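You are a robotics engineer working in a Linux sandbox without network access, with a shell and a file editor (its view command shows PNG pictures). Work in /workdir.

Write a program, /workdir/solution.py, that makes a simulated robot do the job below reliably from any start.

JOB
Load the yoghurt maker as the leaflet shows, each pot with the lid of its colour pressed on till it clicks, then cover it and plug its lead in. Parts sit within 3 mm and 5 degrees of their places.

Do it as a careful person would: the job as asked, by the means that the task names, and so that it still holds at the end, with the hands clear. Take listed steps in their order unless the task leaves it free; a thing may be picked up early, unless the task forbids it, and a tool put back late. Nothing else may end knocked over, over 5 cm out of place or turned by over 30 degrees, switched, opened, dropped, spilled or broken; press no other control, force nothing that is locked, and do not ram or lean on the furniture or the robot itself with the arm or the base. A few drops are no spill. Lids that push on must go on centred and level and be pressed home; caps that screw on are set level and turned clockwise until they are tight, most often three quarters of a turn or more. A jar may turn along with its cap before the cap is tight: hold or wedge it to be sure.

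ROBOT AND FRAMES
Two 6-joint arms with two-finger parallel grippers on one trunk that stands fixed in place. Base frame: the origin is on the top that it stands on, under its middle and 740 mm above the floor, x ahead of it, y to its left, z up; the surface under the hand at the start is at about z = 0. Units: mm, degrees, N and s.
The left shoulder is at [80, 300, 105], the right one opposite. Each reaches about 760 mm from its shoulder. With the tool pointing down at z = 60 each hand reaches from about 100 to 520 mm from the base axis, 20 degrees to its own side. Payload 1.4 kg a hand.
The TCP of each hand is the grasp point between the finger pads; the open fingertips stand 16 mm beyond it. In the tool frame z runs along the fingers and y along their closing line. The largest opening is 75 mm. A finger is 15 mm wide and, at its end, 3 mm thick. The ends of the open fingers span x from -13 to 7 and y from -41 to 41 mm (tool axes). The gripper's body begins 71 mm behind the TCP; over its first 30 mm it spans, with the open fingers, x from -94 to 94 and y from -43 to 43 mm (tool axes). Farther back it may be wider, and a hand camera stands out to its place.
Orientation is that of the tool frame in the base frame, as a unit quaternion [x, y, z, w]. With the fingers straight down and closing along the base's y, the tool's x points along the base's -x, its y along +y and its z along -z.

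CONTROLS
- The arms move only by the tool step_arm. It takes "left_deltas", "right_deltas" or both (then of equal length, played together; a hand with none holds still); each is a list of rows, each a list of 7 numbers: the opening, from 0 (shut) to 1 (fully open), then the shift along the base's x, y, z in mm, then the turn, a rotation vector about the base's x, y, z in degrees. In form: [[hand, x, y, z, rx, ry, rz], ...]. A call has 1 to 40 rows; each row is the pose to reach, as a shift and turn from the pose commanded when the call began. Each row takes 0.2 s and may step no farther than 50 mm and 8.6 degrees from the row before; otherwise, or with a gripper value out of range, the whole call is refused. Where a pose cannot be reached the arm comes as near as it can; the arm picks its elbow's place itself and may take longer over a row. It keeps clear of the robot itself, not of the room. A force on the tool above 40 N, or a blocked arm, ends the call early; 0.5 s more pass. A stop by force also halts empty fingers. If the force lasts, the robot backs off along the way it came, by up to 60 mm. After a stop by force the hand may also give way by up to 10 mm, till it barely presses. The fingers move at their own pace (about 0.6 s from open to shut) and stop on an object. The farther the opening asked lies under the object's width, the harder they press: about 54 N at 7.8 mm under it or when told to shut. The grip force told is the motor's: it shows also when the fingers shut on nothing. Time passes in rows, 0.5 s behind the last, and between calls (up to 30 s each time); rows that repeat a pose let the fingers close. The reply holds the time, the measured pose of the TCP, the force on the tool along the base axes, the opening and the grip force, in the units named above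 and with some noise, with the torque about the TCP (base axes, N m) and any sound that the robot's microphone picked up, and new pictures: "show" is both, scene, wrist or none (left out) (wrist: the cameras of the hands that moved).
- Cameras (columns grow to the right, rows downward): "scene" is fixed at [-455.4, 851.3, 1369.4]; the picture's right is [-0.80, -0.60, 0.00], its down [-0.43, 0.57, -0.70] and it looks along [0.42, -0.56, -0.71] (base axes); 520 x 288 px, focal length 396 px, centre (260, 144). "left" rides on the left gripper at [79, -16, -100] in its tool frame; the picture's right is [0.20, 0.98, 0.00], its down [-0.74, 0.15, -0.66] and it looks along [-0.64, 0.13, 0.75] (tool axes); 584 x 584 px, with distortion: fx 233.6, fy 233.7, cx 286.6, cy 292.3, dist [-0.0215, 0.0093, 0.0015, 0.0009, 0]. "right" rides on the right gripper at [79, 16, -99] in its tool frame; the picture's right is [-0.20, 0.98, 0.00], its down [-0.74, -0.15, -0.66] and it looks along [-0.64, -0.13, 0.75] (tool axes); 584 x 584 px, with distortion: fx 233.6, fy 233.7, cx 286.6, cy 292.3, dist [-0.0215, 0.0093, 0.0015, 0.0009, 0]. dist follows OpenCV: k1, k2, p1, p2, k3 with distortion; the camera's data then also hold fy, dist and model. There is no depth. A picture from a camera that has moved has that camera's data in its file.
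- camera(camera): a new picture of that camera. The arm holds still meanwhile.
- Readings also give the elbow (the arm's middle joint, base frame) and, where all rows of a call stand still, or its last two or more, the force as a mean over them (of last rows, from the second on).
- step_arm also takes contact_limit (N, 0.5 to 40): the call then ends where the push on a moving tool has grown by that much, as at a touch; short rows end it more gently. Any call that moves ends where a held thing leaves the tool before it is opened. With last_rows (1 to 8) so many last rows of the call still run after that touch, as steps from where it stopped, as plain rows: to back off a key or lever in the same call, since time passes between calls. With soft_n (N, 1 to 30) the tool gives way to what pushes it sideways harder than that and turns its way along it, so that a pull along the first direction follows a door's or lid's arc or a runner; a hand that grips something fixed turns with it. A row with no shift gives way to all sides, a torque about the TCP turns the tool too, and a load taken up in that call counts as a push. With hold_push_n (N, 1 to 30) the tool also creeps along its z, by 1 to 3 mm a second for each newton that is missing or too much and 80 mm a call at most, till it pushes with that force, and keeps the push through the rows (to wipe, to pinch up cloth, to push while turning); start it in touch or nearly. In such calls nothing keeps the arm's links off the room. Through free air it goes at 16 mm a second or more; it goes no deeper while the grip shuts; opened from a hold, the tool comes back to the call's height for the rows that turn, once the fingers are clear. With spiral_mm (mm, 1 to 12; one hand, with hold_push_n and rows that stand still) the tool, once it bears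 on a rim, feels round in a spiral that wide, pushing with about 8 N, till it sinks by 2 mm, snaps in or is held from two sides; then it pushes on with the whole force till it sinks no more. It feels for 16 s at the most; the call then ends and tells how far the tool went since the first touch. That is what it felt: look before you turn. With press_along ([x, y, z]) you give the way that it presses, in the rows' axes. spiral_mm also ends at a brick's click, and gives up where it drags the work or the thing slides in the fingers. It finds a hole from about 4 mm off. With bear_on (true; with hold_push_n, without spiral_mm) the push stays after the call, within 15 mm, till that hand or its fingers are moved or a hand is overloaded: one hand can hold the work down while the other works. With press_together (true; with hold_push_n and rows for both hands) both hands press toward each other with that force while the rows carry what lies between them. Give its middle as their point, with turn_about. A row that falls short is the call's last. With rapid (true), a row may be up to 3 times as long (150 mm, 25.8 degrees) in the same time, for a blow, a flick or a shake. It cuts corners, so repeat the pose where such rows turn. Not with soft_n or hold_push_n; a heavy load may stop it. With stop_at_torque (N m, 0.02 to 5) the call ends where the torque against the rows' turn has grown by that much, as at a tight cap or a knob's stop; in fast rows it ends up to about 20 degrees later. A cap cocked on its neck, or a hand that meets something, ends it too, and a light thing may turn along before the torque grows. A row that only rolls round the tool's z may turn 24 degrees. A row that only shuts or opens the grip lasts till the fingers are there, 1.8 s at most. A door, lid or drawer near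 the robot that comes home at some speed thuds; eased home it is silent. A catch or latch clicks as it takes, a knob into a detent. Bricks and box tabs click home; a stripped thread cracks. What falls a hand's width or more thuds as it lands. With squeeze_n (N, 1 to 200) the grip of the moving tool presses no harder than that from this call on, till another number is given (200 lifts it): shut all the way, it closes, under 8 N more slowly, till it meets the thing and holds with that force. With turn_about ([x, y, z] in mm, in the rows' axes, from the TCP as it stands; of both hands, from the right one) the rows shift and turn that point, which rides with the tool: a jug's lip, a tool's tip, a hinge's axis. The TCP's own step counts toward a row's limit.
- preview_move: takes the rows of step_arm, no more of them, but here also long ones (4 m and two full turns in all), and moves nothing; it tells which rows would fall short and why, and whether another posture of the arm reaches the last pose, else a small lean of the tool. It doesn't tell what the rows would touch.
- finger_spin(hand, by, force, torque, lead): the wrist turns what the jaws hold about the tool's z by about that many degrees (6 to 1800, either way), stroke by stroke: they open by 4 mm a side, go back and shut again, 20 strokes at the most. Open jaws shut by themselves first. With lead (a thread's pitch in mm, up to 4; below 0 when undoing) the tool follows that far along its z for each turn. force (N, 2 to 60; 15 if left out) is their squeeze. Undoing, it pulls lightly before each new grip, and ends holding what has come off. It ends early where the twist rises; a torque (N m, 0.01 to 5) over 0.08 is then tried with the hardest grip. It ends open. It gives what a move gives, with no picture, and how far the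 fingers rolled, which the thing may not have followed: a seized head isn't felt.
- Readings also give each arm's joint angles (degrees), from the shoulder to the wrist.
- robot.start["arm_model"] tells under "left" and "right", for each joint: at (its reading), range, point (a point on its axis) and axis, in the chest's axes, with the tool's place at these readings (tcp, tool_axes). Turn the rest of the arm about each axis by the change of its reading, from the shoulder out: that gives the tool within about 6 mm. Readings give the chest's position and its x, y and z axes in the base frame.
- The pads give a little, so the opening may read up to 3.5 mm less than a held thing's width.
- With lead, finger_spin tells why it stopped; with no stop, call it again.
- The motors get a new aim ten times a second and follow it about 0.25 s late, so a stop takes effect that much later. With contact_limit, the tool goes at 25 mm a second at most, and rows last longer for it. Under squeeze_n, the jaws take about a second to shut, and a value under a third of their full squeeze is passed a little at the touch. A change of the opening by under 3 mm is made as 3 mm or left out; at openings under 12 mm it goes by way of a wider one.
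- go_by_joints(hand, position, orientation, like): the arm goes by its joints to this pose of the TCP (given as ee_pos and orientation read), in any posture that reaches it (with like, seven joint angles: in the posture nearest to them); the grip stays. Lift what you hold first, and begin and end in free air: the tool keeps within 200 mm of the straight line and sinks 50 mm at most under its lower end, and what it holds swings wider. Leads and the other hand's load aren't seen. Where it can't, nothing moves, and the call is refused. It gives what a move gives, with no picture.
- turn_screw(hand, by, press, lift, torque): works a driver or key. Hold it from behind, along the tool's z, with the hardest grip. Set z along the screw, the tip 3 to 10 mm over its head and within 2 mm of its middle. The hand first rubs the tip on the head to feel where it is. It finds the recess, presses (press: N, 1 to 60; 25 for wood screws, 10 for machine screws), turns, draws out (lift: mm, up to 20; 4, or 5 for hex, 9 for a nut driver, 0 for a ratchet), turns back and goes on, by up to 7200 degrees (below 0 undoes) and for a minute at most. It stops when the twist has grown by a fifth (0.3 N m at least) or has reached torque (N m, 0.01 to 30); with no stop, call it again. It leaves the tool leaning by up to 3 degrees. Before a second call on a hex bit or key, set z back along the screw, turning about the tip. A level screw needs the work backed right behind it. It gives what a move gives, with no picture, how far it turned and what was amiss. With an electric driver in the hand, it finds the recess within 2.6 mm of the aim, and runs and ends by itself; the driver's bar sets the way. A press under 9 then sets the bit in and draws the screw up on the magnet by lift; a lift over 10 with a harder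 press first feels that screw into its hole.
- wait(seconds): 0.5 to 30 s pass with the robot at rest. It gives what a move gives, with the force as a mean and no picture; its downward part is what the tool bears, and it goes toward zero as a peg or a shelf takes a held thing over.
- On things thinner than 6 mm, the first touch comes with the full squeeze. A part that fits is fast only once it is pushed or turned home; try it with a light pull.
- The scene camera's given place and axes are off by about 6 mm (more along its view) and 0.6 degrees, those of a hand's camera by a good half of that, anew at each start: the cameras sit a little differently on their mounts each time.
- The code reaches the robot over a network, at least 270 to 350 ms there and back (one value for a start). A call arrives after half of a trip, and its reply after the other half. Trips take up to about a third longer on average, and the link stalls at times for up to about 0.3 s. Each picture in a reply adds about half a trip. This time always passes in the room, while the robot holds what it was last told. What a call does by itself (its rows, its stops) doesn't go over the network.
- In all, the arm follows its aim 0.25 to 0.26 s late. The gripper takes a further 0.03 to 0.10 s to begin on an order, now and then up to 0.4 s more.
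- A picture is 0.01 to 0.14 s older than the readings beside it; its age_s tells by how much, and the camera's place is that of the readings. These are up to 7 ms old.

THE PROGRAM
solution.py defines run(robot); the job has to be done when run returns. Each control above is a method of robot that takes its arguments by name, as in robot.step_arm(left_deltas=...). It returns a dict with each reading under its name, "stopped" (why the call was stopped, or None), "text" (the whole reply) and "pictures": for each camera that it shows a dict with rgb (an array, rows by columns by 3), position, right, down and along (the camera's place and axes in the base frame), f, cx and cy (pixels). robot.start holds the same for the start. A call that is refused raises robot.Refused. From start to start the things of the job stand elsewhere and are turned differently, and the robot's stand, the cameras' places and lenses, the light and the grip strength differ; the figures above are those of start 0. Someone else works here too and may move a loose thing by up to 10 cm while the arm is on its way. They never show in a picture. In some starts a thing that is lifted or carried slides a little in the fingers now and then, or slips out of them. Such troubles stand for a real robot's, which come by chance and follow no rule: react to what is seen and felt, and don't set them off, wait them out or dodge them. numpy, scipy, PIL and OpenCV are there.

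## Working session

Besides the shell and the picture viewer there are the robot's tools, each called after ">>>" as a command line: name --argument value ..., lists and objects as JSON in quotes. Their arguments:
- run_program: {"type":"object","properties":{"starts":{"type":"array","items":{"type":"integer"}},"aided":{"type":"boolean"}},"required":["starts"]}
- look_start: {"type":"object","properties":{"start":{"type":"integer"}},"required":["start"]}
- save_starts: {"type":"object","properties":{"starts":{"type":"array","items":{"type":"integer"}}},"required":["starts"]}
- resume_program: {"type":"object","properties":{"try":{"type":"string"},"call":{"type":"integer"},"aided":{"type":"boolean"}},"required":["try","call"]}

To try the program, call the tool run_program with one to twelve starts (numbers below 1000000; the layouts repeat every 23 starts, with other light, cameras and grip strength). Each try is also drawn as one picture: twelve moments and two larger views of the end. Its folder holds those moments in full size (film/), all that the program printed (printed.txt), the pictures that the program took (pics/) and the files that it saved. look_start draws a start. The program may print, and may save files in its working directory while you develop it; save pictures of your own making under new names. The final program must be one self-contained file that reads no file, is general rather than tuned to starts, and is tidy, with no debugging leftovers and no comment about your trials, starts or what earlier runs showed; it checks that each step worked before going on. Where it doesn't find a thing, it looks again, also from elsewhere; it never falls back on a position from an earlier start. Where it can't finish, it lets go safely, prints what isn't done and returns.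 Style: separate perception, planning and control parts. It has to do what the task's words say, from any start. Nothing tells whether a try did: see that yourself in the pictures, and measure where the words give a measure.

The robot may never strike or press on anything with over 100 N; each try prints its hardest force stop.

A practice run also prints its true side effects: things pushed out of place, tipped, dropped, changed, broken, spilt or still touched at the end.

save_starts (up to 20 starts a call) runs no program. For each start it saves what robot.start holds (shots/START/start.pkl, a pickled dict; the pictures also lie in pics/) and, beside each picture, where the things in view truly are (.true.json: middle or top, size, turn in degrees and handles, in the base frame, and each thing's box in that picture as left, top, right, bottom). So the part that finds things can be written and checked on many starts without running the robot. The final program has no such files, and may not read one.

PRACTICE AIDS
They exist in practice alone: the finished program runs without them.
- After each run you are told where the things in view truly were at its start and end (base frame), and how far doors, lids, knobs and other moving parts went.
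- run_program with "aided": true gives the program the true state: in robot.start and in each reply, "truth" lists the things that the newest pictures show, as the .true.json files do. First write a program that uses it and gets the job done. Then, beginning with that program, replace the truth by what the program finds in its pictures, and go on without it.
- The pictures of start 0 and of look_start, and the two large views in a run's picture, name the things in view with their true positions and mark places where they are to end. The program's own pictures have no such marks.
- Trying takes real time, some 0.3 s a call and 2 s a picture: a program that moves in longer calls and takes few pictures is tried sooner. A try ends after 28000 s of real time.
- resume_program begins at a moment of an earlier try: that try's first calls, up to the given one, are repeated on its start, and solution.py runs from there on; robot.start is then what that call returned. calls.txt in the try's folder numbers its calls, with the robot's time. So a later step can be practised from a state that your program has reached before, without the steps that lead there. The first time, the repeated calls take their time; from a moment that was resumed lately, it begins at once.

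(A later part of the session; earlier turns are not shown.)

```bash
cd /workdir && cat src/65_plan.py src/40_shapes.py
```

```text
# =============================================================================
# Planning: grips and moves
# =============================================================================

@dataclass
class Grip:
    height: float       # over the thing's foot
    width: float
    approach: float     # the opening on the way to it
    release: float      # the opening that lets it go
    fitting_tilt: float  # the most that the hand may lean when it fits the thing into the maker


GRIPS = {"pot": Grip(39, 53.3, 75, 64, 35), "lid": Grip(12.5, 54.4, 75, 66, 45), "cover": Grip(77, 31, 60, 55, 45),
         "plug": Grip(10, 18.9, 45, 40, 5), "maker": Grip(36, 20.7, 40, 40, 10)}
TILTS = (15, 10, 20, 5, 25, 0, 30, 35, 40, 45, 50, 55, 60, 64, 68, 72, 76, 79)
WEB = 36.0              # from the maker's middle to the wall between two wells
PLUG_FORCE = 30.0
DRAG_COST = 8.0


def grip_pose(kind, tilt):
    """The tool in the frame of a thing that it grips, heading along x. A level hand holds by its very tips."""
    level = max(0.0, tilt - 55) / 20
    return hand_pose((GRIPS[kind].height + 4 * level) * UP, 0, tilt) @ shift(0, 0, -9 - 4 * level)


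@dataclass
class Move:
    """What to do with a thing next: "fit" it into the maker, "stage" it nearer, or "drag" it into reach."""
    action: str
    arm: object
    thing: Thing
    pick: Shaft
    goal: np.ndarray
    cost: float


def cheapest(moves):
    return min(filter(None, moves), key=lambda move: move.cost, default=None)


class Planner(Space):
    """Chooses arms, grips and places."""

    def shun(self, move):
        self.shunned.append((move.arm, move.pick.pose))

    def nearest_arm(self, place):
        return min(self.arms, key=lambda arm: apart(arm.linkage.base, place))

    def site(self, arm, place, grip, opening, **options):
        """The best shaft to a round thing's place, from any side."""
        outward, step = bearing(place - arm.linkage.base), 5 if apart(place, arm.linkage.base) < 160 else 15
        choices = [(abs(aside) / 45, standing(place, outward + aside) @ grip) for aside in range(-90, 91, step)]
        return self.best_shaft(arm, choices, opening, **options)

    def drop_site(self, arm, load, place, without=()):
        """The best shaft down which a held thing, posed in the tool frame, gets to a place."""
        return self.site(arm, place, inverse(load.pose), GRIPS[load.kind].release, load=load, without=without)

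    def carry(self, action, arm, thing, goal, original=None):
        """The best way for one arm to take a thing to a goal in one grip, or None."""
        best, sizes = None, GRIPS[thing.kind]
        for opening, tilt in product((sizes.approach, sizes.release), TILTS):
            cost = abs(tilt - 14) / 10 + 2 * (opening < sizes.approach)
            if action == "fit" and tilt > sizes.fitting_tilt or best and cost >= best.cost:
                continue
            grip = grip_pose(thing.kind, tilt)
            pick = self.site(arm, thing.place, grip, opening, without=[original], floor=thing.place[2])
            drop = pick and self.drop_site(arm, replace(thing, pose=inverse(grip)), goal, [thing, original])
            if drop:
                best = cheapest([best, Move(action, arm, thing, pick, goal, cost + pick.cost + drop.cost)])
        return best

    def spots(self, thing, arm):
        """Free places, the handiest for this arm and for the one at the maker first."""
        fitter = self.nearest_arm(self.scene.maker.place)

        def cost(spot):
            ranges = [apart(spot, one.linkage.base) for one in (arm, fitter)]
            return (sum(max(0, 260 - far) * 3 + max(0, far - 330) for far in ranges)
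                    + 3 * max(0.0, 170 - length(spot)) + 0.2 * apart(spot, thing.place))

        spread = []
        for spot in sorted(self.scene.free_spots(thing), key=cost):
            if len(spread) < 12 and all(apart(spot, other) > 40 for other in spread):
                spread.append(spot)
        return spread

    def staging(self, arm, thing, goal):
        """A move to a free place from which the thing can be fitted."""
        fitter = self.nearest_arm(self.scene.maker.place)
        if not self.carry("stage", arm, thing, thing.place):
            return None
        for spot in self.spots(thing, arm):
            move = self.carry("stage", arm, thing, spot)
            if move and self.carry("fit", fitter, replace(thing, pose=standing(spot)), goal, thing):
                return move
        return None

    def dragging(self, lid):
        """A move that draws a lid under the shut fingertips: nearer if it is far, or away from an arm's foot."""
        arm = self.nearest_arm(lid.place)
        outward, far = bearing(lid.place - arm.linkage.base), apart(lid.place, arm.linkage.base)
        top = lid.place + HEIGHT["lid"] * UP
        if far > 400:       # with the camera out to one side
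            choices = [(tilt / 10, hand_pose(top - 10 * unit(outward), outward, tilt, roll) @ shift(0, 0, -20))
                       for tilt in (45, 52, 58, 64, 70) for roll in (90, -90)]
            ways = [-np.clip(far - 570, 50, 120) * unit(outward + aside) for aside in (0, 25, -25)]
        else:
            choices = [(abs(aside) / 45, hand_pose(top + 6 * unit(outward), outward + aside, tilt) @ shift(0, 0, -16))
                       for tilt in (0, 5, 10, 20) for aside in range(-60, 61, 15)]
            ways = [50 * unit(outward + aside) for aside in (0, 35, -35)]
        pick = self.best_shaft(arm, choices, 0, without=[lid])
        if pick is None or 160 < far <= 400:
            return None

        def open_part(way):
            steps = np.outer(np.linspace(0, 1, 11), way)
            free = [gaps([shift(*step) @ pick.pose], hand_balls(arm, 0), self.scene.solids([lid])).min() > 5
                    and self.scene.has_room(lid, lid.place + step, 2) for step in steps[1:]]
            return steps[np.cumprod(free).sum()]

        way = max(map(open_part, ways), key=lambda way: round(length(way)))
        return Move("drag", arm, lid, pick, lid.place + way, DRAG_COST + pick.cost) if length(way) > 15 else None

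    def next_move(self, things, goal):
        """The best move for getting any of these things to a goal in the maker, or None."""
        fitter = self.nearest_arm(self.scene.maker.place)
        things = sorted(things, key=lambda thing: apart(thing.place, fitter.linkage.base))
        move = cheapest(self.carry("fit", fitter, thing, goal) for thing in things)
        for thing in things:
            move = move or cheapest(self.staging(arm, thing, goal) for arm in self.arms)
        if move and move.cost < DRAG_COST:
            return move
        return cheapest([move] + [self.dragging(thing) for thing in things if thing.kind == "lid"])

    def plugging(self, plug, maker, without=()):
        """The best grip for taking the plug to the socket of a maker in this pose and pushing it home, or None.

        The hand heads towards the lead, so that its camera looks down on the socket.
        """
        seat = maker @ PLUG_SEAT
        tail, anchor = apply(seat, (-70, 0, 0)), apply(plug.pose, (-450, 0, 0))
        if crosses_cylinder(anchor - maker[:3, 3], tail[None] - maker[:3, 3], RADIUS["maker"] + 10, 99).any():
            return None
        strain = (max(0.0, apart(tail, anchor) - 420) / 15 + (apart(seat[:3, 3], plug.place) / 120) ** 4
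                  + (wrap(bearing(seat[:, 0]) - bearing(plug.pose[:, 0])) / 90) ** 2)
        moves = []
        for arm, tilt in product(self.arms, (0, 3, GRIPS["plug"].fitting_tilt)):
            grip = turn(2, 180) @ grip_pose("plug", tilt)
            joints = arm.calibration.joints(seat @ grip)
            room = min(arm.linkage.room(joints + arm.linkage.give(joints, PLUG_FORCE * seat[:3, 0])),
                       *(arm.calibration.room(seat @ shift(*offset) @ grip) for offset in ((0, 0, 0), (-30, 0, 25))))
            pick = room > 1 and self.best_shaft(arm, [(0.0, plug.pose @ grip)], GRIPS["plug"].approach, without,
                                                floor=plug.place[2])
            if pick:
                cost = strain + pick.cost + tilt / 10 + 2 * max(0.0, 1 - room / 10)
                moves.append(Move("fit", arm, plug, pick, seat[:3, 3], cost))
        return cheapest(moves)

    def maker_turn(self, plug):
        """By how much to turn the maker for the plug to reach its socket; not at all if that will do."""
        options = [(move.cost + abs(angle) / 90 + 2 * bool(angle), angle) for angle in range(-180, 181, 5)
                   for move in [self.plugging(plug, self.scene.maker.pose @ turn(2, angle), self.scene.loose)] if move]
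        if not options:
            raise Trouble("there is no way to get the plug into the socket")
        return min(options)[1]

    def stroke(self, angle):
        """A grip on a wall between two wells by which the empty maker can be turned that far."""
        maker = self.scene.maker
        arm, choices = self.nearest_arm(maker.place), []
        for wall, side, tilt in product(range(0, 360, 60), (90, -90), (0, 5, 10)):
            grip = turn(2, wall) @ standing((WEB, 0, 0), side) @ grip_pose("maker", tilt)
            end = maker.pose @ turn(2, angle) @ grip
            if shaft_over(arm, end, hand_balls(arm, 40), self.ceiling):
                choices.append((tilt / 10 + 2 * max(0.0, 1 - arm.calibration.room(end) / 20), maker.pose @ grip))
        pick = self.best_shaft(arm, choices, GRIPS["maker"].approach, without=[maker])
        if pick is None:
            raise Trouble("there is no way to take hold of the maker")
        return Move("turn", arm, maker, pick, maker.place, pick.cost)

    def lookout(self, place, arm=None):
        """An arm, and a pose from which its camera has a near look at a place."""
        arm = arm or self.nearest_arm(place)
        radius = float(np.clip(apart(place, arm.linkage.base) - 70, 190, 560))
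        tilt = np.interp(radius, (300, 560), (15, 48))
        return arm, stance(arm, bearing(place - arm.linkage.base), radius, self.ceiling + 70, tilt)



# =============================================================================
# Perception: the shapes of the things
# =============================================================================

# A thing's frame lies in the middle of its foot. The maker's x points to its socket, the plug's to its nose.
RADIUS = {"pot": 27.3, "lid": 28.0, "maker": 115.0, "cover": 107.0, "plug": 24.0}
HEIGHT = {"pot": 64.0, "lid": 16.0, "maker": 52.0, "cover": 84.0, "plug": 16.0}
MIDDLE = {"pot": 58.0, "lid": 8.0, "maker": 44.0, "cover": 75.0, "plug": 8.0}
WELLS = np.vstack([np.zeros(3), 72 * unit(np.arange(6) * 60.0)])
WELL_FLOOR, DECK, FILL_LEVEL, LID_SEAT = 24.0, 44.0, 58.0, 76.5
PLUG_SEAT = standing((149.0, 0.0, 16.0), 180)
PLUG_NOSE = 11.0
PLUG_BOXES = [((-15.6, -9.4, 0.5), (15.6, 9.4, 15.6)), ((15, -6.8, 4.5), (26.8, 6.8, 11.5)),
              ((-27, -3.5, 5), (-15, 3.5, 11))]


@dataclass(eq=False)
class Thing:
    kind: str
    colour: str
    pose: np.ndarray
    error: float = 10.0     # how far its place may be off
    support: float = 0.0    # how much the pictures vouch for it

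    @property
    def place(self):
        return self.pose[:3, 3]

    @property
    def name(self):
        return f"{self.colour} {self.kind}" if self.kind in ("pot", "lid") else self.kind

    @property
    def blocker(self):
        """The cylinder that it hides things behind."""
        if self.kind == "cover":
            return raised(self.pose, 60), 16.0, 24.0
        return self.pose, RADIUS[self.kind], HEIGHT[self.kind]

    @property
    def solids(self):
        """Upright cylinders (x, y, radius, top) that fill it out."""
        parts = {"maker": [(0, 0, 115, 48), (117, 0, 20, 36), (0, 85, 45, 42)],
                 "cover": [(0, 0, 107, 52), (0, 0, 85, 61), (0, 0, 16, 84)], "plug": [(0, 0, 14, 16)]}
        return [(*apply(self.pose, (x, y, 0))[:2], radius, self.place[2] + top)
                for x, y, radius, top in parts.get(self.kind, [(0, 0, RADIUS[self.kind], HEIGHT[self.kind])])]

    def edges(self, eye):
        """Samples of its edges that show from an eye in its own frame."""
        if self.kind in ("pot", "lid"):
            return (pot_edges if self.kind == "pot" else lid_edges)(eye, self.colour)
        return {"maker": maker_edges, "cover": cover_edges, "plug": plug_edges}[self.kind](eye)


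def flanks(radius, foot, top, tone, eye, count=4):
    """The two upright outlines of a cylinder."""
    half = math.degrees(math.acos(min(1.0, radius / length(eye[:2]))))
    left, right = radius * unit(bearing(eye) - half), radius * unit(bearing(eye) + half)
    return np.vstack([edge(left + top * UP, left + foot * UP, tone, count),
                      edge(right + foot * UP, right + top * UP, tone, count)])


def lid_edges(eye, colour):
    tone = TONES[colour]
    return np.vstack([arc(27.6, 14.7, tone, eye, -1), arc(27.6, 0.5, tone, eye, 1)])


def pot_edges(eye, colour):
    """The yoghurt's surface and the label. A white label is faint, so the yoghurt's foot stands in for it."""
    tone = np.array(TONES[colour])
    rows = [arc(21.5, FILL_LEVEL, TONES["white"], eye, -1), flanks(27.3, 23.8, 44.1, tone, eye)]
    if colour != "white":
        return np.vstack(rows + [arc(27.3, 44.1, -tone, eye, 1), arc(27.3, 23.8, tone, eye, 1)])
    rows.append(arc(21.5, FILL_LEVEL, LIGHT, eye, 1, count=24))
    if eye[2] > 1.8 * length(eye[:2]):
        return np.vstack(rows + [arc(27.3, 23.8, tone, eye, 1)])
    return np.vstack(rows + [arc(23.1, 2.5, tone, eye, 1), flanks(25.1, 7, 21, tone, eye, 3)])


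def held_edges(thing, eye):
    """In the hand's shadow what is white may be darker than what lies behind it, but any label shows well."""
    if thing.kind == "pot":
        tone = np.array(TONES[thing.colour])
        return np.vstack([arc(21.5, FILL_LEVEL, ANY, eye, -1, count=32), arc(27.3, 44.1, -tone, eye, 1),
                          arc(27.3, 23.8, tone, eye, 1), arc(23.1, 2.5, ANY, eye, 1, count=16)])
    rows = thing.edges(eye)
    if thing.colour == "white":
        rows[:, 6:] = ANY
    return rows


def maker_edges(eye):
    rows = [arc(114.7, 51.3, ANY, eye, -1, count=90)]
    for well in WELLS:
        rows += [arc(29.7, DECK, ANY, eye, 1, well, 30), arc(28.2, 41.2, ANY, eye, -1, well, 30)]
    return np.vstack(rows)


def knob_edges(eye):
    return np.vstack([arc(14.0, 83.8, ANY, eye, -1, count=32), flanks(15.7, 69.5, 82.5, ANY, eye, 6),
                      arc(11.7, 60.3, (-0.6, 0, -0.6), eye, 1, count=32)])


def cover_edges(eye):
    return np.vstack([knob_edges(eye), arc(107.0, 0.5, (0, -0.5, -0.5), eye, 1, count=40)])


def crosses_box(eye, points, low, high):
    """Which sight lines through the points meet a box, before or behind them."""
    ray = points - eye
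    ray = np.where(np.abs(ray) < 1e-9, 1e-9, ray)
    one, other = (low - eye) / ray, (high - eye) / ray
    return np.minimum(one, other).max(1) < np.maximum(one, other).min(1)


def box_outline(boxes, tone, eye, spacing):
    """The outline of a group of boxes, each given by two opposite corners."""
    rows = [np.zeros((0, 9))]
    for (low, high), axis, out_i, out_j in product(boxes, range(3), (-1, 1), (-1, 1)):
        i, j = (axis + 1) % 3, (axis + 2) % 3
        start = np.array(low, float)
        start[i], start[j] = (high if out_i > 0 else low)[i], (high if out_j > 0 else low)[j]
        end = start.copy()
        end[axis] = high[axis]
        faces_i, faces_j = (eye - start)[i] * out_i > 0, (eye - start)[j] * out_j > 0
        if faces_i == faces_j:
            continue
        if (out_i * out_j > 0) != faces_i:
            start, end = end, start
        part = edge(start, end, tone, max(1, int(length(end - start) / spacing) - 1))
        for other in boxes:
            if other != (low, high):
                part = part[~crosses_box(eye, part[:, :3], np.subtract(other[0], 0.7), np.add(other[1], 0.7))]
        rows.append(part)
    return np.vstack(rows)


def plug_edges(eye):
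    return box_outline(PLUG_BOXES, (0, -0.5, -0.5), eye, 2.5)


def boss_edges(eye):
    """The outline of the socket's boss where it stands out against the table."""
    rows = box_outline([((105, -16.7, 8.7), (132.4, 16.7, 35.3))], TONES["white"], eye, 1.5)
    return rows[~crosses_cylinder(eye, eye + 2 * (rows[:, :3] - eye), RADIUS["maker"] + 1.5, HEIGHT["maker"] + 1)]


def stack_edges(parts, eye):
    """The edges of things that stand together in the maker's frame and hide each other."""
    every = []
    for part in parts:
        rows = part.edges(apply(inverse(part.pose), eye))
        rows[:, :3], rows[:, 3:6] = apply(part.pose, rows[:, :3]), rows[:, 3:6] @ part.pose[:3, :3].T
        for other in parts:
            if other is not part and other.kind in ("pot", "lid"):
                rows = rows[~crosses_cylinder(eye - other.place, rows[:, :3] - other.place,
                                              RADIUS[other.kind], HEIGHT[other.kind])]
        every.append(rows)
    return np.vstack(every)


def rings(radii, z, count=16):
    return np.vstack([radius * unit(np.arange(count) * 360 / count) + z * UP for radius in radii])


def front(radius, levels, eye):
    """Points on the side of a cylinder that faces the eye."""
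    return np.vstack([radius * unit(bearing(eye) + np.linspace(-50, 50, 9)) + z * UP for z in levels])


def looks_right(view, thing):
    """Whether the picture has the thing's colours where they belong."""
    eye = apply(inverse(thing.pose), view.eye)
    colour = "pale" if thing.colour == "white" else thing.colour

    def share(name, points):
        return view.share(name, apply(thing.pose, points))

    if thing.colour == "white" and eye[2] - MIDDLE[thing.kind] > 3.5 * length(eye[:2]):
        return False    # from straight above, any pot looks like a white lid
    on_table = not share("table", front(39, (0,), eye)) < 0.35
    if thing.kind == "pot":
        label = front(27, (28, 34, 40), eye)
        if thing.colour == "white":
            labelled = on_table and share("table", label) < 0.3 and share("yellow", label) + share("purple", label) < 0.1
        else:
            labelled = share(colour, label) > 0.5
        return labelled and share("pale", rings((6, 12, 17), FILL_LEVEL)) > 0.85
    if thing.kind == "lid":
        return on_table and share(colour, rings((6, 13, 19, 24), 15)) > 0.85
    if thing.kind == "cover":
        return (share("green", front(14, (71, 75, 79), eye)) > 0.6 and share("green", rings((45, 70, 95), 55)) < 0.15
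                and not share("table", front(107, (8, 20, 32), eye)) < 0.5)
    beside = [(x, y, 0) for x in (-12, 0, 12, 24) for y in (-30, 30)]
    return share("dark", rings((3, 6), 16, 8)) > 0.8 and share("table", beside) > 0.45
```

```bash
cd /workdir && sed -n 1,110p src/20_geometry.py; cat exp/dev.py exp/pl.py exp/pl1.py mk trc; cat tmp/ed.py
```

```text
# =============================================================================
# Geometry: poses and the arms' kinematics
# =============================================================================

def turn(axis, angle):
    """Pose that turns about the x (0), y (1) or z (2) axis."""
    c, s = math.cos(math.radians(angle)), math.sin(math.radians(angle))
    i, j = (axis + 1) % 3, (axis + 2) % 3
    pose = np.eye(4)
    pose[i, i], pose[i, j], pose[j, i], pose[j, j] = c, -s, s, c
    return pose


def shift(x, y, z):
    pose = np.eye(4)
    pose[:3, 3] = x, y, z
    return pose


def twist(vector):
    """Pose from a shift and a rotation vector."""
    pose = shift(*vector[:3])
    pose[:3, :3] = cv2.Rodrigues(np.radians(np.asarray(vector[3:], float)))[0]
    return pose


def untwist(pose):
    return np.r_[pose[:3, 3], Rotation.from_matrix(pose[:3, :3]).as_rotvec(degrees=True)]


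def inverse(pose):
    return np.linalg.inv(pose)


def apply(pose, points):
    return np.asarray(points, float) @ pose[:3, :3].T + pose[:3, 3]


def difference(start, end):
    """Shift and rotation vector from one pose to another, in base axes."""
    return np.r_[end[:3, 3] - start[:3, 3], untwist(end @ inverse(start))[3:]]


def moved(pose, change):
    """The inverse of difference."""
    result = twist(np.r_[0, 0, 0, change[3:]]) @ pose
    result[:3, 3] = pose[:3, 3] + change[:3]
    return result


def line(start, end, step=25.0, swing=4.5):
    """Poses along a straight move, without its start."""
    change = difference(start, end)
    count = max(1, math.ceil(length(change[:3]) / step), math.ceil(length(change[3:]) / swing))
    return [moved(start, change * (index + 1) / count) for index in range(count)]


def sweep(centre, start, end, step=30.0, swing=5.5):
    """Poses along a move that swings round an upright axis, without its start."""
    first, last = bearing(start[:3, 3] - centre), bearing(end[:3, 3] - centre)
    local = inverse(standing(centre, first)) @ start
    change = difference(local, inverse(standing(centre, last)) @ end)
    travel = length(change[:3]) + math.radians(abs(last - first)) * length(local[:2, 3])
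    count = max(1, math.ceil(travel / step), math.ceil((length(change[3:]) + abs(last - first)) / swing))
    return [standing(centre, first + (last - first) * part) @ moved(local, change * part)
            for part in np.arange(1, count + 1) / count]


def raised(pose, height):
    return shift(0, 0, height) @ pose


def length(vector):
    return float(np.linalg.norm(vector))


def apart(one, other):
    """Level distance between two places."""
    return math.hypot(one[0] - other[0], one[1] - other[1])


def bearing(vector):
    return math.degrees(math.atan2(vector[1], vector[0]))


def unit(angle):
    """Level unit vector(s) of a bearing."""
    a = np.radians(angle)
    return np.stack([np.cos(a), np.sin(a), np.zeros_like(a)], -1)


def wrap(angle, period=360.0):
    return (angle + period / 2) % period - period / 2


def lean(pose):
    """Angle between a pose's z axis and the vertical."""
    return math.degrees(math.acos(np.clip(pose[2, 2], -1, 1)))


def standing(place, yaw=0.0):
    return shift(*place) @ turn(2, yaw)


DOWN = np.diag([-1.0, 1.0, -1.0, 1.0])
UP = np.array([0.0, 0.0, 1.0])


def hand_pose(place, heading, tilt, roll=0.0):
import pickle,sys,os,copy,traceback,time as _time
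np.set_printoptions(precision=1,suppress=True,linewidth=200)
RESUME=None
class Rec:
    def __init__(s,r,n=0): s.r=r; s.start=r.start; s.Refused=r.Refused; s.n=n; s.t=0; s.now=r.start.get('truth') or []; s.log=[]
    def __getattr__(s,n):
        def f(**k):
            o=getattr(s.r,n)(**k); s.n+=1; s.t=o.get('time_s',s.t); s.now=o.get('truth') or s.now
            x=[l for l in o['text'].split('\n') if not l.startswith(('left_','right_','time_s','chest','stops so far','every row')) and 'joints allow a turn' not in l]
            if x and x!=['taken']: T('!',' | '.join(x)[:230])
            s.log.append((s.n,{a:b for a,b in o.items() if a not in('pictures','text')})); return o
        return f
REC=None; TR=[]; VIEWS=[]; JOB=None
def T(*a): TR.append(f'{REC.n} {REC.t:.0f}s '+' '.join(str(round(x,2)) if isinstance(x,float) else str(x) for x in a))
def tru(kind,near):
    nm={'pot':'yoghurt pot','lid':'lid','cover':'cover','plug':'plug','maker':'maker'}[kind]
    c=[t for t in REC.now if t['name'].endswith(nm)]
    if not c: return None
    t=min(c,key=lambda t:length(np.array(t['centre'])-near)); P=np.array(t['centre'],float)
    if kind=='maker': return apply(standing(P*[1,1,0],t['yaw']+180),[-9.5,-4.2,0]),wrap(t['yaw']+180)
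    return P-[0,0,HEIGHT[kind]/2],t['tilt']
def wrapm(cls,name,after):
    old=getattr(cls,name)
    def f(self,*a,**k):
        r=old(self,*a,**k); after(self,r,*a,**k); return r
    setattr(cls,name,f)
FITS=[]
_fe=fit_edges
def fit_edges(*a,**k):
    f=_fe(*a,**k); FITS.append(f); del FITS[:-400]; return f
fs=lambda n=1:' '.join(f'{f.share:.2f}/{f.count}' for f in FITS[-n:])
def dsc(a,p): return f"t{lean(p@DOWN):.0f}/{wrap(bearing(np.cross(p[:3,1],UP))-bearing(p[:3,3]-a.linkage.base)):.0f}"
def onview(a,v):
    if len(REC.log)>1 and a.name+'_ee_pos' in REC.log[-2][1]:
        d=length(np.subtract(REC.log[-1][1][a.name+'_ee_pos'],REC.log[-2][1][a.name+'_ee_pos']))
        if d>.5 and (not VIEWS or VIEWS[-1]['n']!=REC.n): T(' drift',d)
    S=JOB.scene; VIEWS.append(dict(n=REC.n,arm=a.name,pic={k:x for k,x in v.picture.items() if k!='rgb'},mount=v.mount,tool=v.tool,opening=v.opening,load=copy.deepcopy(a.load),maker=copy.deepcopy(S.maker),fitted=copy.deepcopy(S.fitted),loose=copy.deepcopy(S.loose),truth=REC.now,by=sys._getframe(3).f_code.co_name))
wrapm(Arm,'view',onview)
wrapm(Scene,'confirm',lambda s,r,v,t,d:T(' confirm',t.name,r,t.place,fs(),tru(t.kind,t.place)))
_tm=Scene.track_maker
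def tm(s,*a):
    del FITS[:]; r=_tm(s,*a); f=max(FITS,key=lambda f:f.count*f.share); T(' maker',r,s.maker.place,bearing(s.maker.pose[:,0]),f'{f.share:.2f}/{f.count} n{len(FITS)}',tru('maker',s.maker.place)); return r
Scene.track_maker=tm
wrapm(Scene,'track_socket',lambda s,r,*a:T(' socket',r,apply(s.maker.pose,[133,0,0]),fs(2)))
wrapm(Scene,'admit',lambda s,r,v,p:T(' admit',r,fs(),FITS[-1].pose[:3,3]-s.on_maker(p).place,tru(p.kind,s.on_maker(p).place)))
_ml=measure_load
def measure_load(v,l):
    del FITS[:]; _ml(v,l); FITS[1:]=[best_fit(FITS[1:])]
def onload(s,r,a):
    G=inverse(a.load.pose); T(' load',apply(G,[0,0,9]),'pitch',lean(G@DOWN),'lean',lean(r[1].pose),r[1].place,fs(2),'w',a.opening,tru(a.load.kind,r[1].place))
wrapm(Handler,'check_load',onload)
wrapm(Arm,'sink',lambda a,r,sh,**k:T(' sink',float(r),'off',difference(sh.pose,a.tool)[:2],'F',a.force))
wrapm(Arm,'bear',lambda a,r,g,w,F,l:T('  bear',F,difference(g,a.tool),a.force,a.snapped))
wrapm(Planner,'next_move',lambda s,m,t,g:T('plan',len(t),*((m.action,m.arm.name,m.thing.name,m.thing.place,dsc(m.arm,m.pick.pose),m.goal,float(m.cost)) if m else ())))
wrapm(Planner,'maker_turn',lambda s,r,p:T('turn',r,p.place,bearing(p.pose[:,0])))
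wrapm(Planner,'lookout',lambda s,r,p,a=None:T('lookout',p))
wrapm(Job,'survey',lambda s,r:T('survey',s.scene.maker.place,[a.calibration.offsets for a in s.arms],' '.join(f'{t.colour[0]}{t.kind[:2]}{t.support:.1f}@{t.place[0]:.0f},{t.place[1]:.0f}' for t in s.scene.loose)))
def onq(s,r,action,*a):
    if r: T('TROUBLE',action.__name__,r); print(REC.n,action.__name__,a if action.__name__!='park' else '',str(r)[:100])
wrapm(Job,'quietly',onq)
_att=Job.attempt; STATES={}
def att(self,action,args):
    i=[(s[1].__name__,s[2]) for s in _steps(self)].index((action.__name__,args)); T('STEP',i,action.__name__,args,f'cpu{_time.process_time():.0f}')
    STATES[i]=pickle.dumps(dict(n=REC.n,scene={k:([vars(t) for t in v] if k in('loose','fitted') else vars(v) if k=='maker' and v else v) for k,v in vars(self.scene).items()},arms=[(a.calibration.offsets,a.calibration.mount,a.aim,a.asked_opening) for a in self.arms]))
    return _att(self,action,args)
Job.attempt=att; _steps=Job.steps
def run(robot):
    global REC,JOB
    REC=Rec(robot)
    if RESUME:
        st=pickle.loads(pickle.load(open(f'/workdir/runs/{RESUME[0]}/states.pkl','rb'))[RESUME[1]]); REC.n=st['n']
        REC.start=dict(robot.start,pictures={h:dict(position=[0,0,0],right=[1,0,0],down=[0,1,0],along=[0,0,1]) for h in('left','right')})
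    JOB=Job(REC)
    if RESUME:
        for k,v in st['scene'].items(): setattr(JOB.scene,k,[Thing(**t) for t in v] if k in('loose','fitted') else Thing(**v) if k=='maker' else v)
        for a,(o,m,aim,op) in zip(JOB.arms,st['arms']): a.calibration.adopt(o); a.calibration.mount=m; a.aim=aim; a.asked_opening=op; a.reply=dict(a.reply,pictures={})
        Job.steps=lambda s:_steps(s)[RESUME[1]:RESUME[2]]
    try: JOB.run()
    except Exception: print(traceback.format_exc()[-900:])
    finally:
        open('trace.txt','w').write('\n'.join(TR)+'\n'); pickle.dump(STATES,open('states.pkl','wb'))
        pickle.dump(([{k:(vars(x) if isinstance(x,Thing) else [vars(t) for t in x] if k in('loose','fitted') else x) for k,x in v.items()} for v in VIEWS],REC.log),open('views.pkl','wb'))
        print('calls',REC.n,'time',REC.t,'cpu',round(_time.process_time()))
def ptruth(a=None):

    o=REC.camera(camera='scene'); t={x['name']:x for x in o.get('truth') or []}
    if 'lead plug' not in t and a:
        o=REC.camera(camera=a.name); t.update({x['name']:x for x in o.get('truth') or []})
    m=t.get('yoghurt maker'); p=t.get('lead plug')
    if not(m and p): return 'unseen'
    M=standing(np.array(m['centre'])*[1,1,0],m['yaw']+180)@shift(-9.5,-4.2,0)
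    return f"TRUE {apply(inverse(M),p['centre'])} yaw {wrap(p['yaw']-m['yaw']-270)} tilt {p['tilt']} ft {p['foot_top_z']} M {M[:2,3]}"
def pb(arm,goal,way,F,lead,seated):
    arm.bear(goal,way,F,lead); del TR[-1]
    R=JOB.scene.maker.pose[:3,:3]; d=difference(seated,arm.tool)
    T(f'  F{F}',d[:3]@R,d[3:]@R,'f',arm.force@R,arm.snapped,ptruth(arm))
_b=Arm.bear; SEAT=[None]
def bear2(arm,goal,way,F,lead):
    _b(arm,goal,way,F,lead); del TR[-1]
    R=JOB.scene.maker.pose[:3,:3]; d=difference(SEAT[0],arm.tool)
    T(f'  F{F}',d[:3]@R,d[3:]@R,'f',arm.force@R,arm.snapped,ptruth(arm))
Arm.bear=bear2
wrapm(Handler,'offer_plug',lambda s,r,*a:SEAT.__setitem__(0,r))
Job.TRIES=1
#!/bin/bash
# ./mk            -> dev build;  ./mk RUN FIRST LAST -> dev build that resumes at step FIRST
cd /workdir; python3 build.py exp/dev.py $EXTRA
if [ -n "$1" ]; then sed -i "s/^RESUME=None/RESUME=('$1',$2,${3:-99})/" solution.py; grep -m1 "STEP $2 " runs/$1/trace.txt; fi
#!/bin/bash
# ./trc RUN FROM TO : trace lines between call numbers
awk -v a=${2:-0} -v b=${3:-99999} '$1+0>=a && $1+0<=b' /workdir/runs/$1*/trace.txt | sed -E "s/(\| )?(left|right) joints allow a turn.*z of: \[[^]]*\]? ?\|?//; s/\| (left|right) joints allow.*//; s/out of reach, approached as far as the arm can//; s/array\(//g" | grep -vE '^[0-9]+ [0-9]+s ! *$' | cut -c1-${W:-200}
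def sub(f,a,b,n=1):
    import glob
    f=glob.glob(f'/workdir/src/{f}*')[0]
    s=open(f).read(); assert s.count(a)>=1,(f,a); open(f,'w').write(s.replace(a,b) if n==0 else s.replace(a,b,n))
```

```bash
cd /workdir && ls runs | tail -20; grep -n -B8 -A3 "TROUBLE" runs/028_start28/trace.txt | cut -c1-170 | sed -n 14,60p; echo; for r in 028_start8 028_start9 028_start12 028_start25 028_start26 028_start29 028_start33 028_start7; do echo $r; awk '/STEP/{s=$5} /sink/{l=$0} /admit/{split(l,a," "); printf "%s:%s ", substr(s,1,3), a[4]}' runs/$r/trace.txt; echo; done
```

```text
026_start7
026_start8
026_start9
027_start8
027_start9
028_start12
028_start21
028_start25
028_start26
028_start28
028_start29
028_start33
028_start36
028_start38
028_start7
028_start8
028_start9
029_start7
030_start7
031_start7
273-522 1232s  load [-0.1  0.3 11.3] pitch 14.45 lean 0.79 [ 278.3 -343.   117.9] 0.97/35 1.00/36 w 53.9 (array([ 293., -340.,  118.]), 1)
274-522 1232s  maker True [ 339.  -303.7    0.2] 89.35 0.69/264 n2 (array([ 357.2, -302.5,    0. ]), 90.0)
275-524 1236s  load [ 0.1  0.3 11.1] pitch 14.48 lean 0.34 [ 275.4 -339.5  109.5] 1.00/36 1.00/36 w 53.9 (array([ 291., -336.,  109.]), 1)
276-524 1236s  maker True [ 339.4 -303.6   -0.4] 89.3 0.70/241 n2 (array([ 357.2, -302.5,    0. ]), 90.0)
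277-526 1241s  load [-0.   0.3 11.2] pitch 14.08 lean 0.99 [ 277.5 -338.8   96.3] 1.00/36 1.00/36 w 53.9 (array([ 293., -335.,   96.]), 1)
278-526 1241s  maker True [ 339.1 -304.1    0.1] 89.32 0.71/237 n2 (array([ 357.2, -302.5,    0. ]), 90.0)
279-530 1248s  sink 10.75 off [-1.7  0.1] F [-2.9  0.4 15.4]
280-531 1249s   bear 0 [-1.4 -0.2 11.7  0.  -0.2 -0.2] [-0.6  0.3  4.3] False
281:531 1249s TROUBLE lid_pot the lid does not click
282-534 1258s ! heard: thud | stopped in row 21 (right hand): the held thing left the tool; the commanded pose is now the measured one
283:534 1258s TROUBLE put_back the right arm was stopped
284:536 1264s TROUBLE lid_pot the yellow lid has slipped out of the fingers
285-538 1268s plan 1 fit right yellow lid [326.6 118.1   0. ] t15/0 [ 276.3 -339.4   76.6] 3.87
286-540 1280s  drift 1.54
287-540 1280s  confirm yellow lid True [326.  117.7   4.1] 0.98/46 (array([338., 116.,   0.]), 0)
--
325-598 1428s  maker True [ 340.1 -305.2    0.2] 89.4 0.54/199 n2 (array([ 357.2, -302.5,    0. ]), 90.0)
326-600 1433s  drift 0.64
327-600 1433s  load [-1.5  0.2 12.4] pitch 15.12 lean 0.36 [ 399.4 -340.6  108.7] 1.00/36 1.00/36 w 54.6 (array([ 415., -335.,  107.]), 179)
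328-600 1433s  maker True [ 339.7 -305.8    0.3] 89.18 0.57/212 n2 (array([ 357.2, -302.5,    0. ]), 90.0)
329-606 1443s  load [-1.6  0.2 12.5] pitch 14.89 lean 0.15 [ 402.8 -342.7   96.2] 1.00/36 1.00/36 w 54.6 (array([ 418., -337.,   95.]), 179)
330-606 1443s  maker True [ 339.9 -305.1    0.3] 89.56 0.57/200 n2 (array([ 357.2, -302.5,    0. ]), 90.0)
331-612 1453s  sink 10.18 off [-1.  -0.5] F [-1.9 -1.  20.7]
332-613 1455s   bear 0 [-0.1 -0.3 12.1  0.1 -0.5 -0.3] [-3.8  0.2  2.1] False
333:613 1455s TROUBLE lid_pot the lid does not click
334-617 1466s  drift 0.64
335-617 1466s  load [-1.7  0.2 12.5] pitch 15.41 lean 0.71 [ 217.7 -503.6   32.6] 1.00/36 1.00/36 w 54.6 (array([ 234., -498.,   30.]), 179)
336-623 1476s  sink -0.65 off [-0.2  0.2] F [-1.2  2.1  9.3]
--
345-643 1520s  load [-1.   0.2 12.2] pitch 15.26 lean 0.1 [ 405.9 -341.3  116.1] 1.00/36 1.00/36 w 54.6 (array([ 421., -337.,  114.]), 179)
346-643 1520s  maker True [ 339.7 -304.1    0.3] 89.65 0.52/183 n179 (array([ 357.2, -302.5,    0. ]), 90.0)
347-645 1553s  load [-1.1  0.3 12.4] pitch 15.31 lean 0.66 [ 401.4 -341.   105.6] 1.00/36 1.00/36 w 54.6 (array([ 416., -336.,  104.]), 180)
348-645 1553s  maker True [ 340.  -304.6    0.7] 89.48 0.57/204 n2 (array([ 357.2, -302.5,    0. ]), 90.0)
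349-648 1558s  load [-1.2  0.2 12.4] pitch 14.92 lean 0.27 [ 401.5 -341.1   97.4] 1.00/36 1.00/36 w 54.6 (array([ 416., -336.,   95.]), 180)
350-648 1558s  maker True [ 340.1 -304.7    0.8] 89.47 0.55/196 n2 (array([ 357.2, -302.5,    0. ]), 90.0)
351-651 1564s  sink 10.33 off [-1.3  0.6] F [ 0.3 -0.2 16.8]
352-652 1566s   bear 0 [-0.4  0.9 12.1  0.1 -0.1 -0. ] [-1.7  0.1 -1.4] False
353:652 1566s TROUBLE lid_pot the lid does not click
354-656 1577s  drift 0.57
355-656 1577s  load [-1.1  0.2 12.3] pitch 14.83 lean 0.17 [ 217.6 -502.8   33.9] 1.00/36 1.00/36 w 54.6 (array([ 234., -497.,   31.]), 180)
356-662 1587s  sink -1.3 off [-0.2  0.6] F [-1.6  3.1  9.9]
--
367-683 1635s  load [-1.6  0.3 11.3] pitch 15.34 lean 0.26 [ 403.1 -342.2  117.5] 1.00/35 1.00/35 w 54.6 (array([ 418., -336.,  116.]), 179)
368-683 1635s  maker True [ 339.7 -305.5    0.2] 89.48 0.53/192 n2 (array([ 357.2, -302.5,    0. ]), 90.0)
369-685 1640s  load [-1.6  0.3 11.4] pitch 15.29 lean 0.76 [ 400.  -342.1  107.4] 1.00/35 1.00/35 w 54.6 (array([ 415., -337.,  106.]), 179)
370-685 1640s  maker True [ 340.1 -305.1    0.6] 89.35 0.52/191 n179 (array([ 357.2, -302.5,    0. ]), 90.0)
371-688 1675s  load [-1.5  0.3 11.3] pitch 15.17 lean 0.4 [ 402.  -341.4   98.3] 1.00/35 1.00/35 w 54.6 (array([ 417., -337.,   97.]), 179)

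028_start8
loa:-1.05 loa:-1.17 loa:-1.43 loa:-1.51 loa:-0.42 loa:-0.33 loa:-1.22 lid:0.79 lid:0.03 lid:-1.21 lid:-1.27 lid:0.78 lid:0.07 lid:0.68 put:0.78 plu:-0.61 
028_start9
loa:-2.26 loa:-2.56 loa:-0.3 loa:-2.37 loa:-1.32 loa:-1.4 loa:-0.62 lid:-0.75 lid:-1.0 lid:0.78 lid:2.12 lid:-1.29 lid:0.1 lid:0.48 put:0.72 plu:-1.48 
028_start12
loa:-1.91 loa:-1.1 loa:-1.05 loa:-0.54 loa:0.12 loa:0.42 loa:-1.65 lid:1.48 lid:0.5 lid:-0.54 lid:0.68 lid:0.05 lid:0.7 lid:-0.5 put:1.91 plu:0.64 
028_start25
loa:-1.88 loa:-1.86 loa:-1.68 loa:-0.7 loa:-0.37 loa:-1.06 loa:-1.15 lid:0.53 lid:-0.6 lid:-0.37 lid:-1.28 lid:1.06 lid:0.69 lid:-0.12 put:0.09 plu:2.66 
028_start26
loa:-1.97 loa:-1.42 loa:-1.02 loa:-1.23 loa:0.12 loa:0.26 loa:-1.73 lid:-0.26 lid:1.33 lid:-0.59 lid:-0.36 lid:0.53 lid:-0.02 lid:0.54 put:1.71 plu:2.41 
028_start29
loa:-2.08 loa:-1.28 loa:0.17 loa:-1.04 loa:0.06 loa:0.26 loa:0.4 lid:0.22 lid:-0.06 lid:-1.37 lid:1.08 lid:0.64 lid:0.42 lid:0.53 put:0.25 plu:-0.01 
028_start33
loa:-1.71 loa:-1.09 loa:-1.83 loa:-0.88 loa:-0.28 loa:-0.21 loa:-0.12 lid:-0.46 lid:0.35 lid:-0.44 lid:-0.01 lid:0.14 lid:0.61 lid:0.73 
028_start7
loa:-1.9 loa:-3.96 loa:-1.66 loa:-1.79 loa:-1.06 loa:-0.9 loa:-1.2 lid:0.33 lid:-1.18 lid:0.23 lid:0.9 lid:-0.4 lid:0.46 lid:0.55 put:1.22 
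```

```bash
cd /workdir && awk '/STEP 16/{f=1} f' runs/028_start33/trace.txt | grep -v "^[0-9]* [0-9]*s !" | cut -c1-190 | head -60
```

```text
605 1293s STEP 16 put_cover_on () cpu138
605 1293s plan 1 fit right cover [538.4  33.4   0. ] t35/0 [ 368.4 -298.    44.1] 3.02
608 1302s  drift 1.7
608 1302s  confirm cover True [534.8  35.2   2.4] 0.98/43 (array([521.,  30.,   0.]), 0)
608 1302s plan 1 fit right cover [534.8  35.2   2.4] t35/0 [ 368.4 -298.    44.1] 3.02
611 1309s  drift 0.55
611 1309s  confirm cover True [534.1  38.5   7.2] 0.98/43 (array([521.,  30.,   0.]), 0)
616 1317s  sink -0.16 off [0.8 0.4] F [2.  2.1 0.8]
620 1324s  drift 2.08
620 1324s  load [ 3.8 -0.  78.3] pitch 34.49 lean 0.07 [521.5  27.   48.4] 1.00/25 1.00/25 w 30.8 (array([504.,  18.,  39.]), 1)
621 1329s TROUBLE put_cover_on the right arm was stopped
626 1340s  drift 1.64
626 1340s  load [ 4.5 -0.4 87.5] pitch 35.63 lean 0.22 [528.8  36.1  27.2] 0.20/5 0.78/25 w 30.8 (array([523.,  39.,  27.]), 6)
631 1348s  sink 5.82 off [0.4 0.4] F [-1.4  0.9  9.9]
635 1355s  drift 1.56
635 1355s plan 1 fit right cover [531.3  36.3   0. ] t35/0 [ 368.4 -298.    44.1] 2.92
637 1359s  confirm cover True [537.1  40.4  10.1] 1.00/44 (array([519.,  32.,   0.]), 0)
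637 1359s plan 1 fit right cover [537.1  40.4  10.1] t40/0 [ 368.4 -298.    44.1] 3.24
641 1366s  drift 2.06
641 1366s  confirm cover True [531.7  36.5   5.7] 0.98/42 (array([519.,  32.,   0.]), 0)
649 1379s  sink -0.73 off [-1.2 -0.1] F [3.7 1.8 0.5]
653 1386s  drift 0.62
653 1386s  load [ 0.6 -0.  76.4] pitch 38.98 lean 1.48 [532.9  36.2  50.7] 1.00/25 1.00/26 w 31.1 (array([520.,  31.,  46.]), 1)
655 1393s  load [ 0.4 -0.1 76.6] pitch 39.33 lean 0.55 [ 369.4 -293.7  121.2] 0.96/24 0.96/25 w 31.1 (array([ 357., -295.,  120.]), 2)
655 1393s  maker True [ 368.4 -298.8   -0.4] 90.1 0.40/105 n2 (array([ 357.2, -302.5,    0. ]), 90.0)
657 1397s  load [ 0.4 -0.1 76.5] pitch 39.48 lean 1.22 [ 363.3 -295.6  114.2] 1.00/25 1.00/26 w 31.1 (array([ 351., -296.,  113.]), 3)
657 1397s  maker True [ 369.6 -299.7   -0.6] 89.78 0.42/116 n2 (array([ 357.2, -302.5,    0. ]), 90.0)
660 1402s  load [ 0.6 -0.1 76.4] pitch 39.41 lean 0.16 [ 369.5 -300.1  100.7] 0.96/24 1.00/25 w 31.1 (array([ 356., -300.,   99.]), 2)
660 1402s  maker True [ 369.4 -300.    -0.2] 89.74 0.44/118 n2 (array([ 357.2, -302.5,    0. ]), 90.0)
670 1418s  sink 5.92 off [1.  0.6] F [-4.8 -1.3  9.2]
670 1418s TROUBLE put_cover_on the cover does not go inside the rim
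674 1429s  load [ 0.9 -0.2 76.4] pitch 39.41 lean 0.59 [526.6  33.3  33.2] 1.00/25 1.00/25 w 31.1 (array([514.,  29.,  28.]), 2)
684 1445s  sink -2.66 off [ 1.2 -0.3] F [1.  0.7 6.7]
688 1452s plan 1 fit right cover [533.9  36.9   0. ] t35/0 [ 369.4 -300.    43.8] 3.02
691 1457s  confirm cover True [535.9  39.2   8. ] 0.98/43 (array([522.,  32.,   0.]), 0)
691 1457s plan 1 fit right cover [535.9  39.2   8. ] t35/0 [ 369.4 -300.    43.8] 3.23
694 1465s  confirm cover True [536.1  40.3   9. ] 1.00/44 (array([522.,  32.,   0.]), 0)
701 1477s  sink -0.72 off [-0.   0.2] F [1.  1.5 0.9]
705 1484s  drift 2.42
705 1484s  load [ 3.5 -0.  80. ] pitch 34.05 lean 1.2 [523.1  29.3  48.6] 0.52/13 1.00/26 w 31.1 (array([507.,  21.,  40.]), 0)
706 1489s TROUBLE put_cover_on the right arm was stopped
708 1493s plan 0
708 1493s lookout [ 362.3 -210.9    0. ]
711 1499s  drift 0.51
711 1499s plan 0
711 1499s lookout [ 459.4 -300.    -0.2]
713 1507s plan 0
713 1507s lookout [510. 300.   0.]
717 1523s plan 0
717 1523s lookout [404.7  10.7   0. ]
719 1532s plan 0
719 1532s lookout [137.6  10.2   0. ]
721 1540s plan 0
721 1540s lookout [404.  540.9   0. ]
723 1550s plan 0
723 1550s lookout [155.8 563.1   0. ]
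725 1557s plan 0
725 1557s lookout [670.6 192.3   0. ]
727 1568s  drift 0.65
727 1568s plan 0
```

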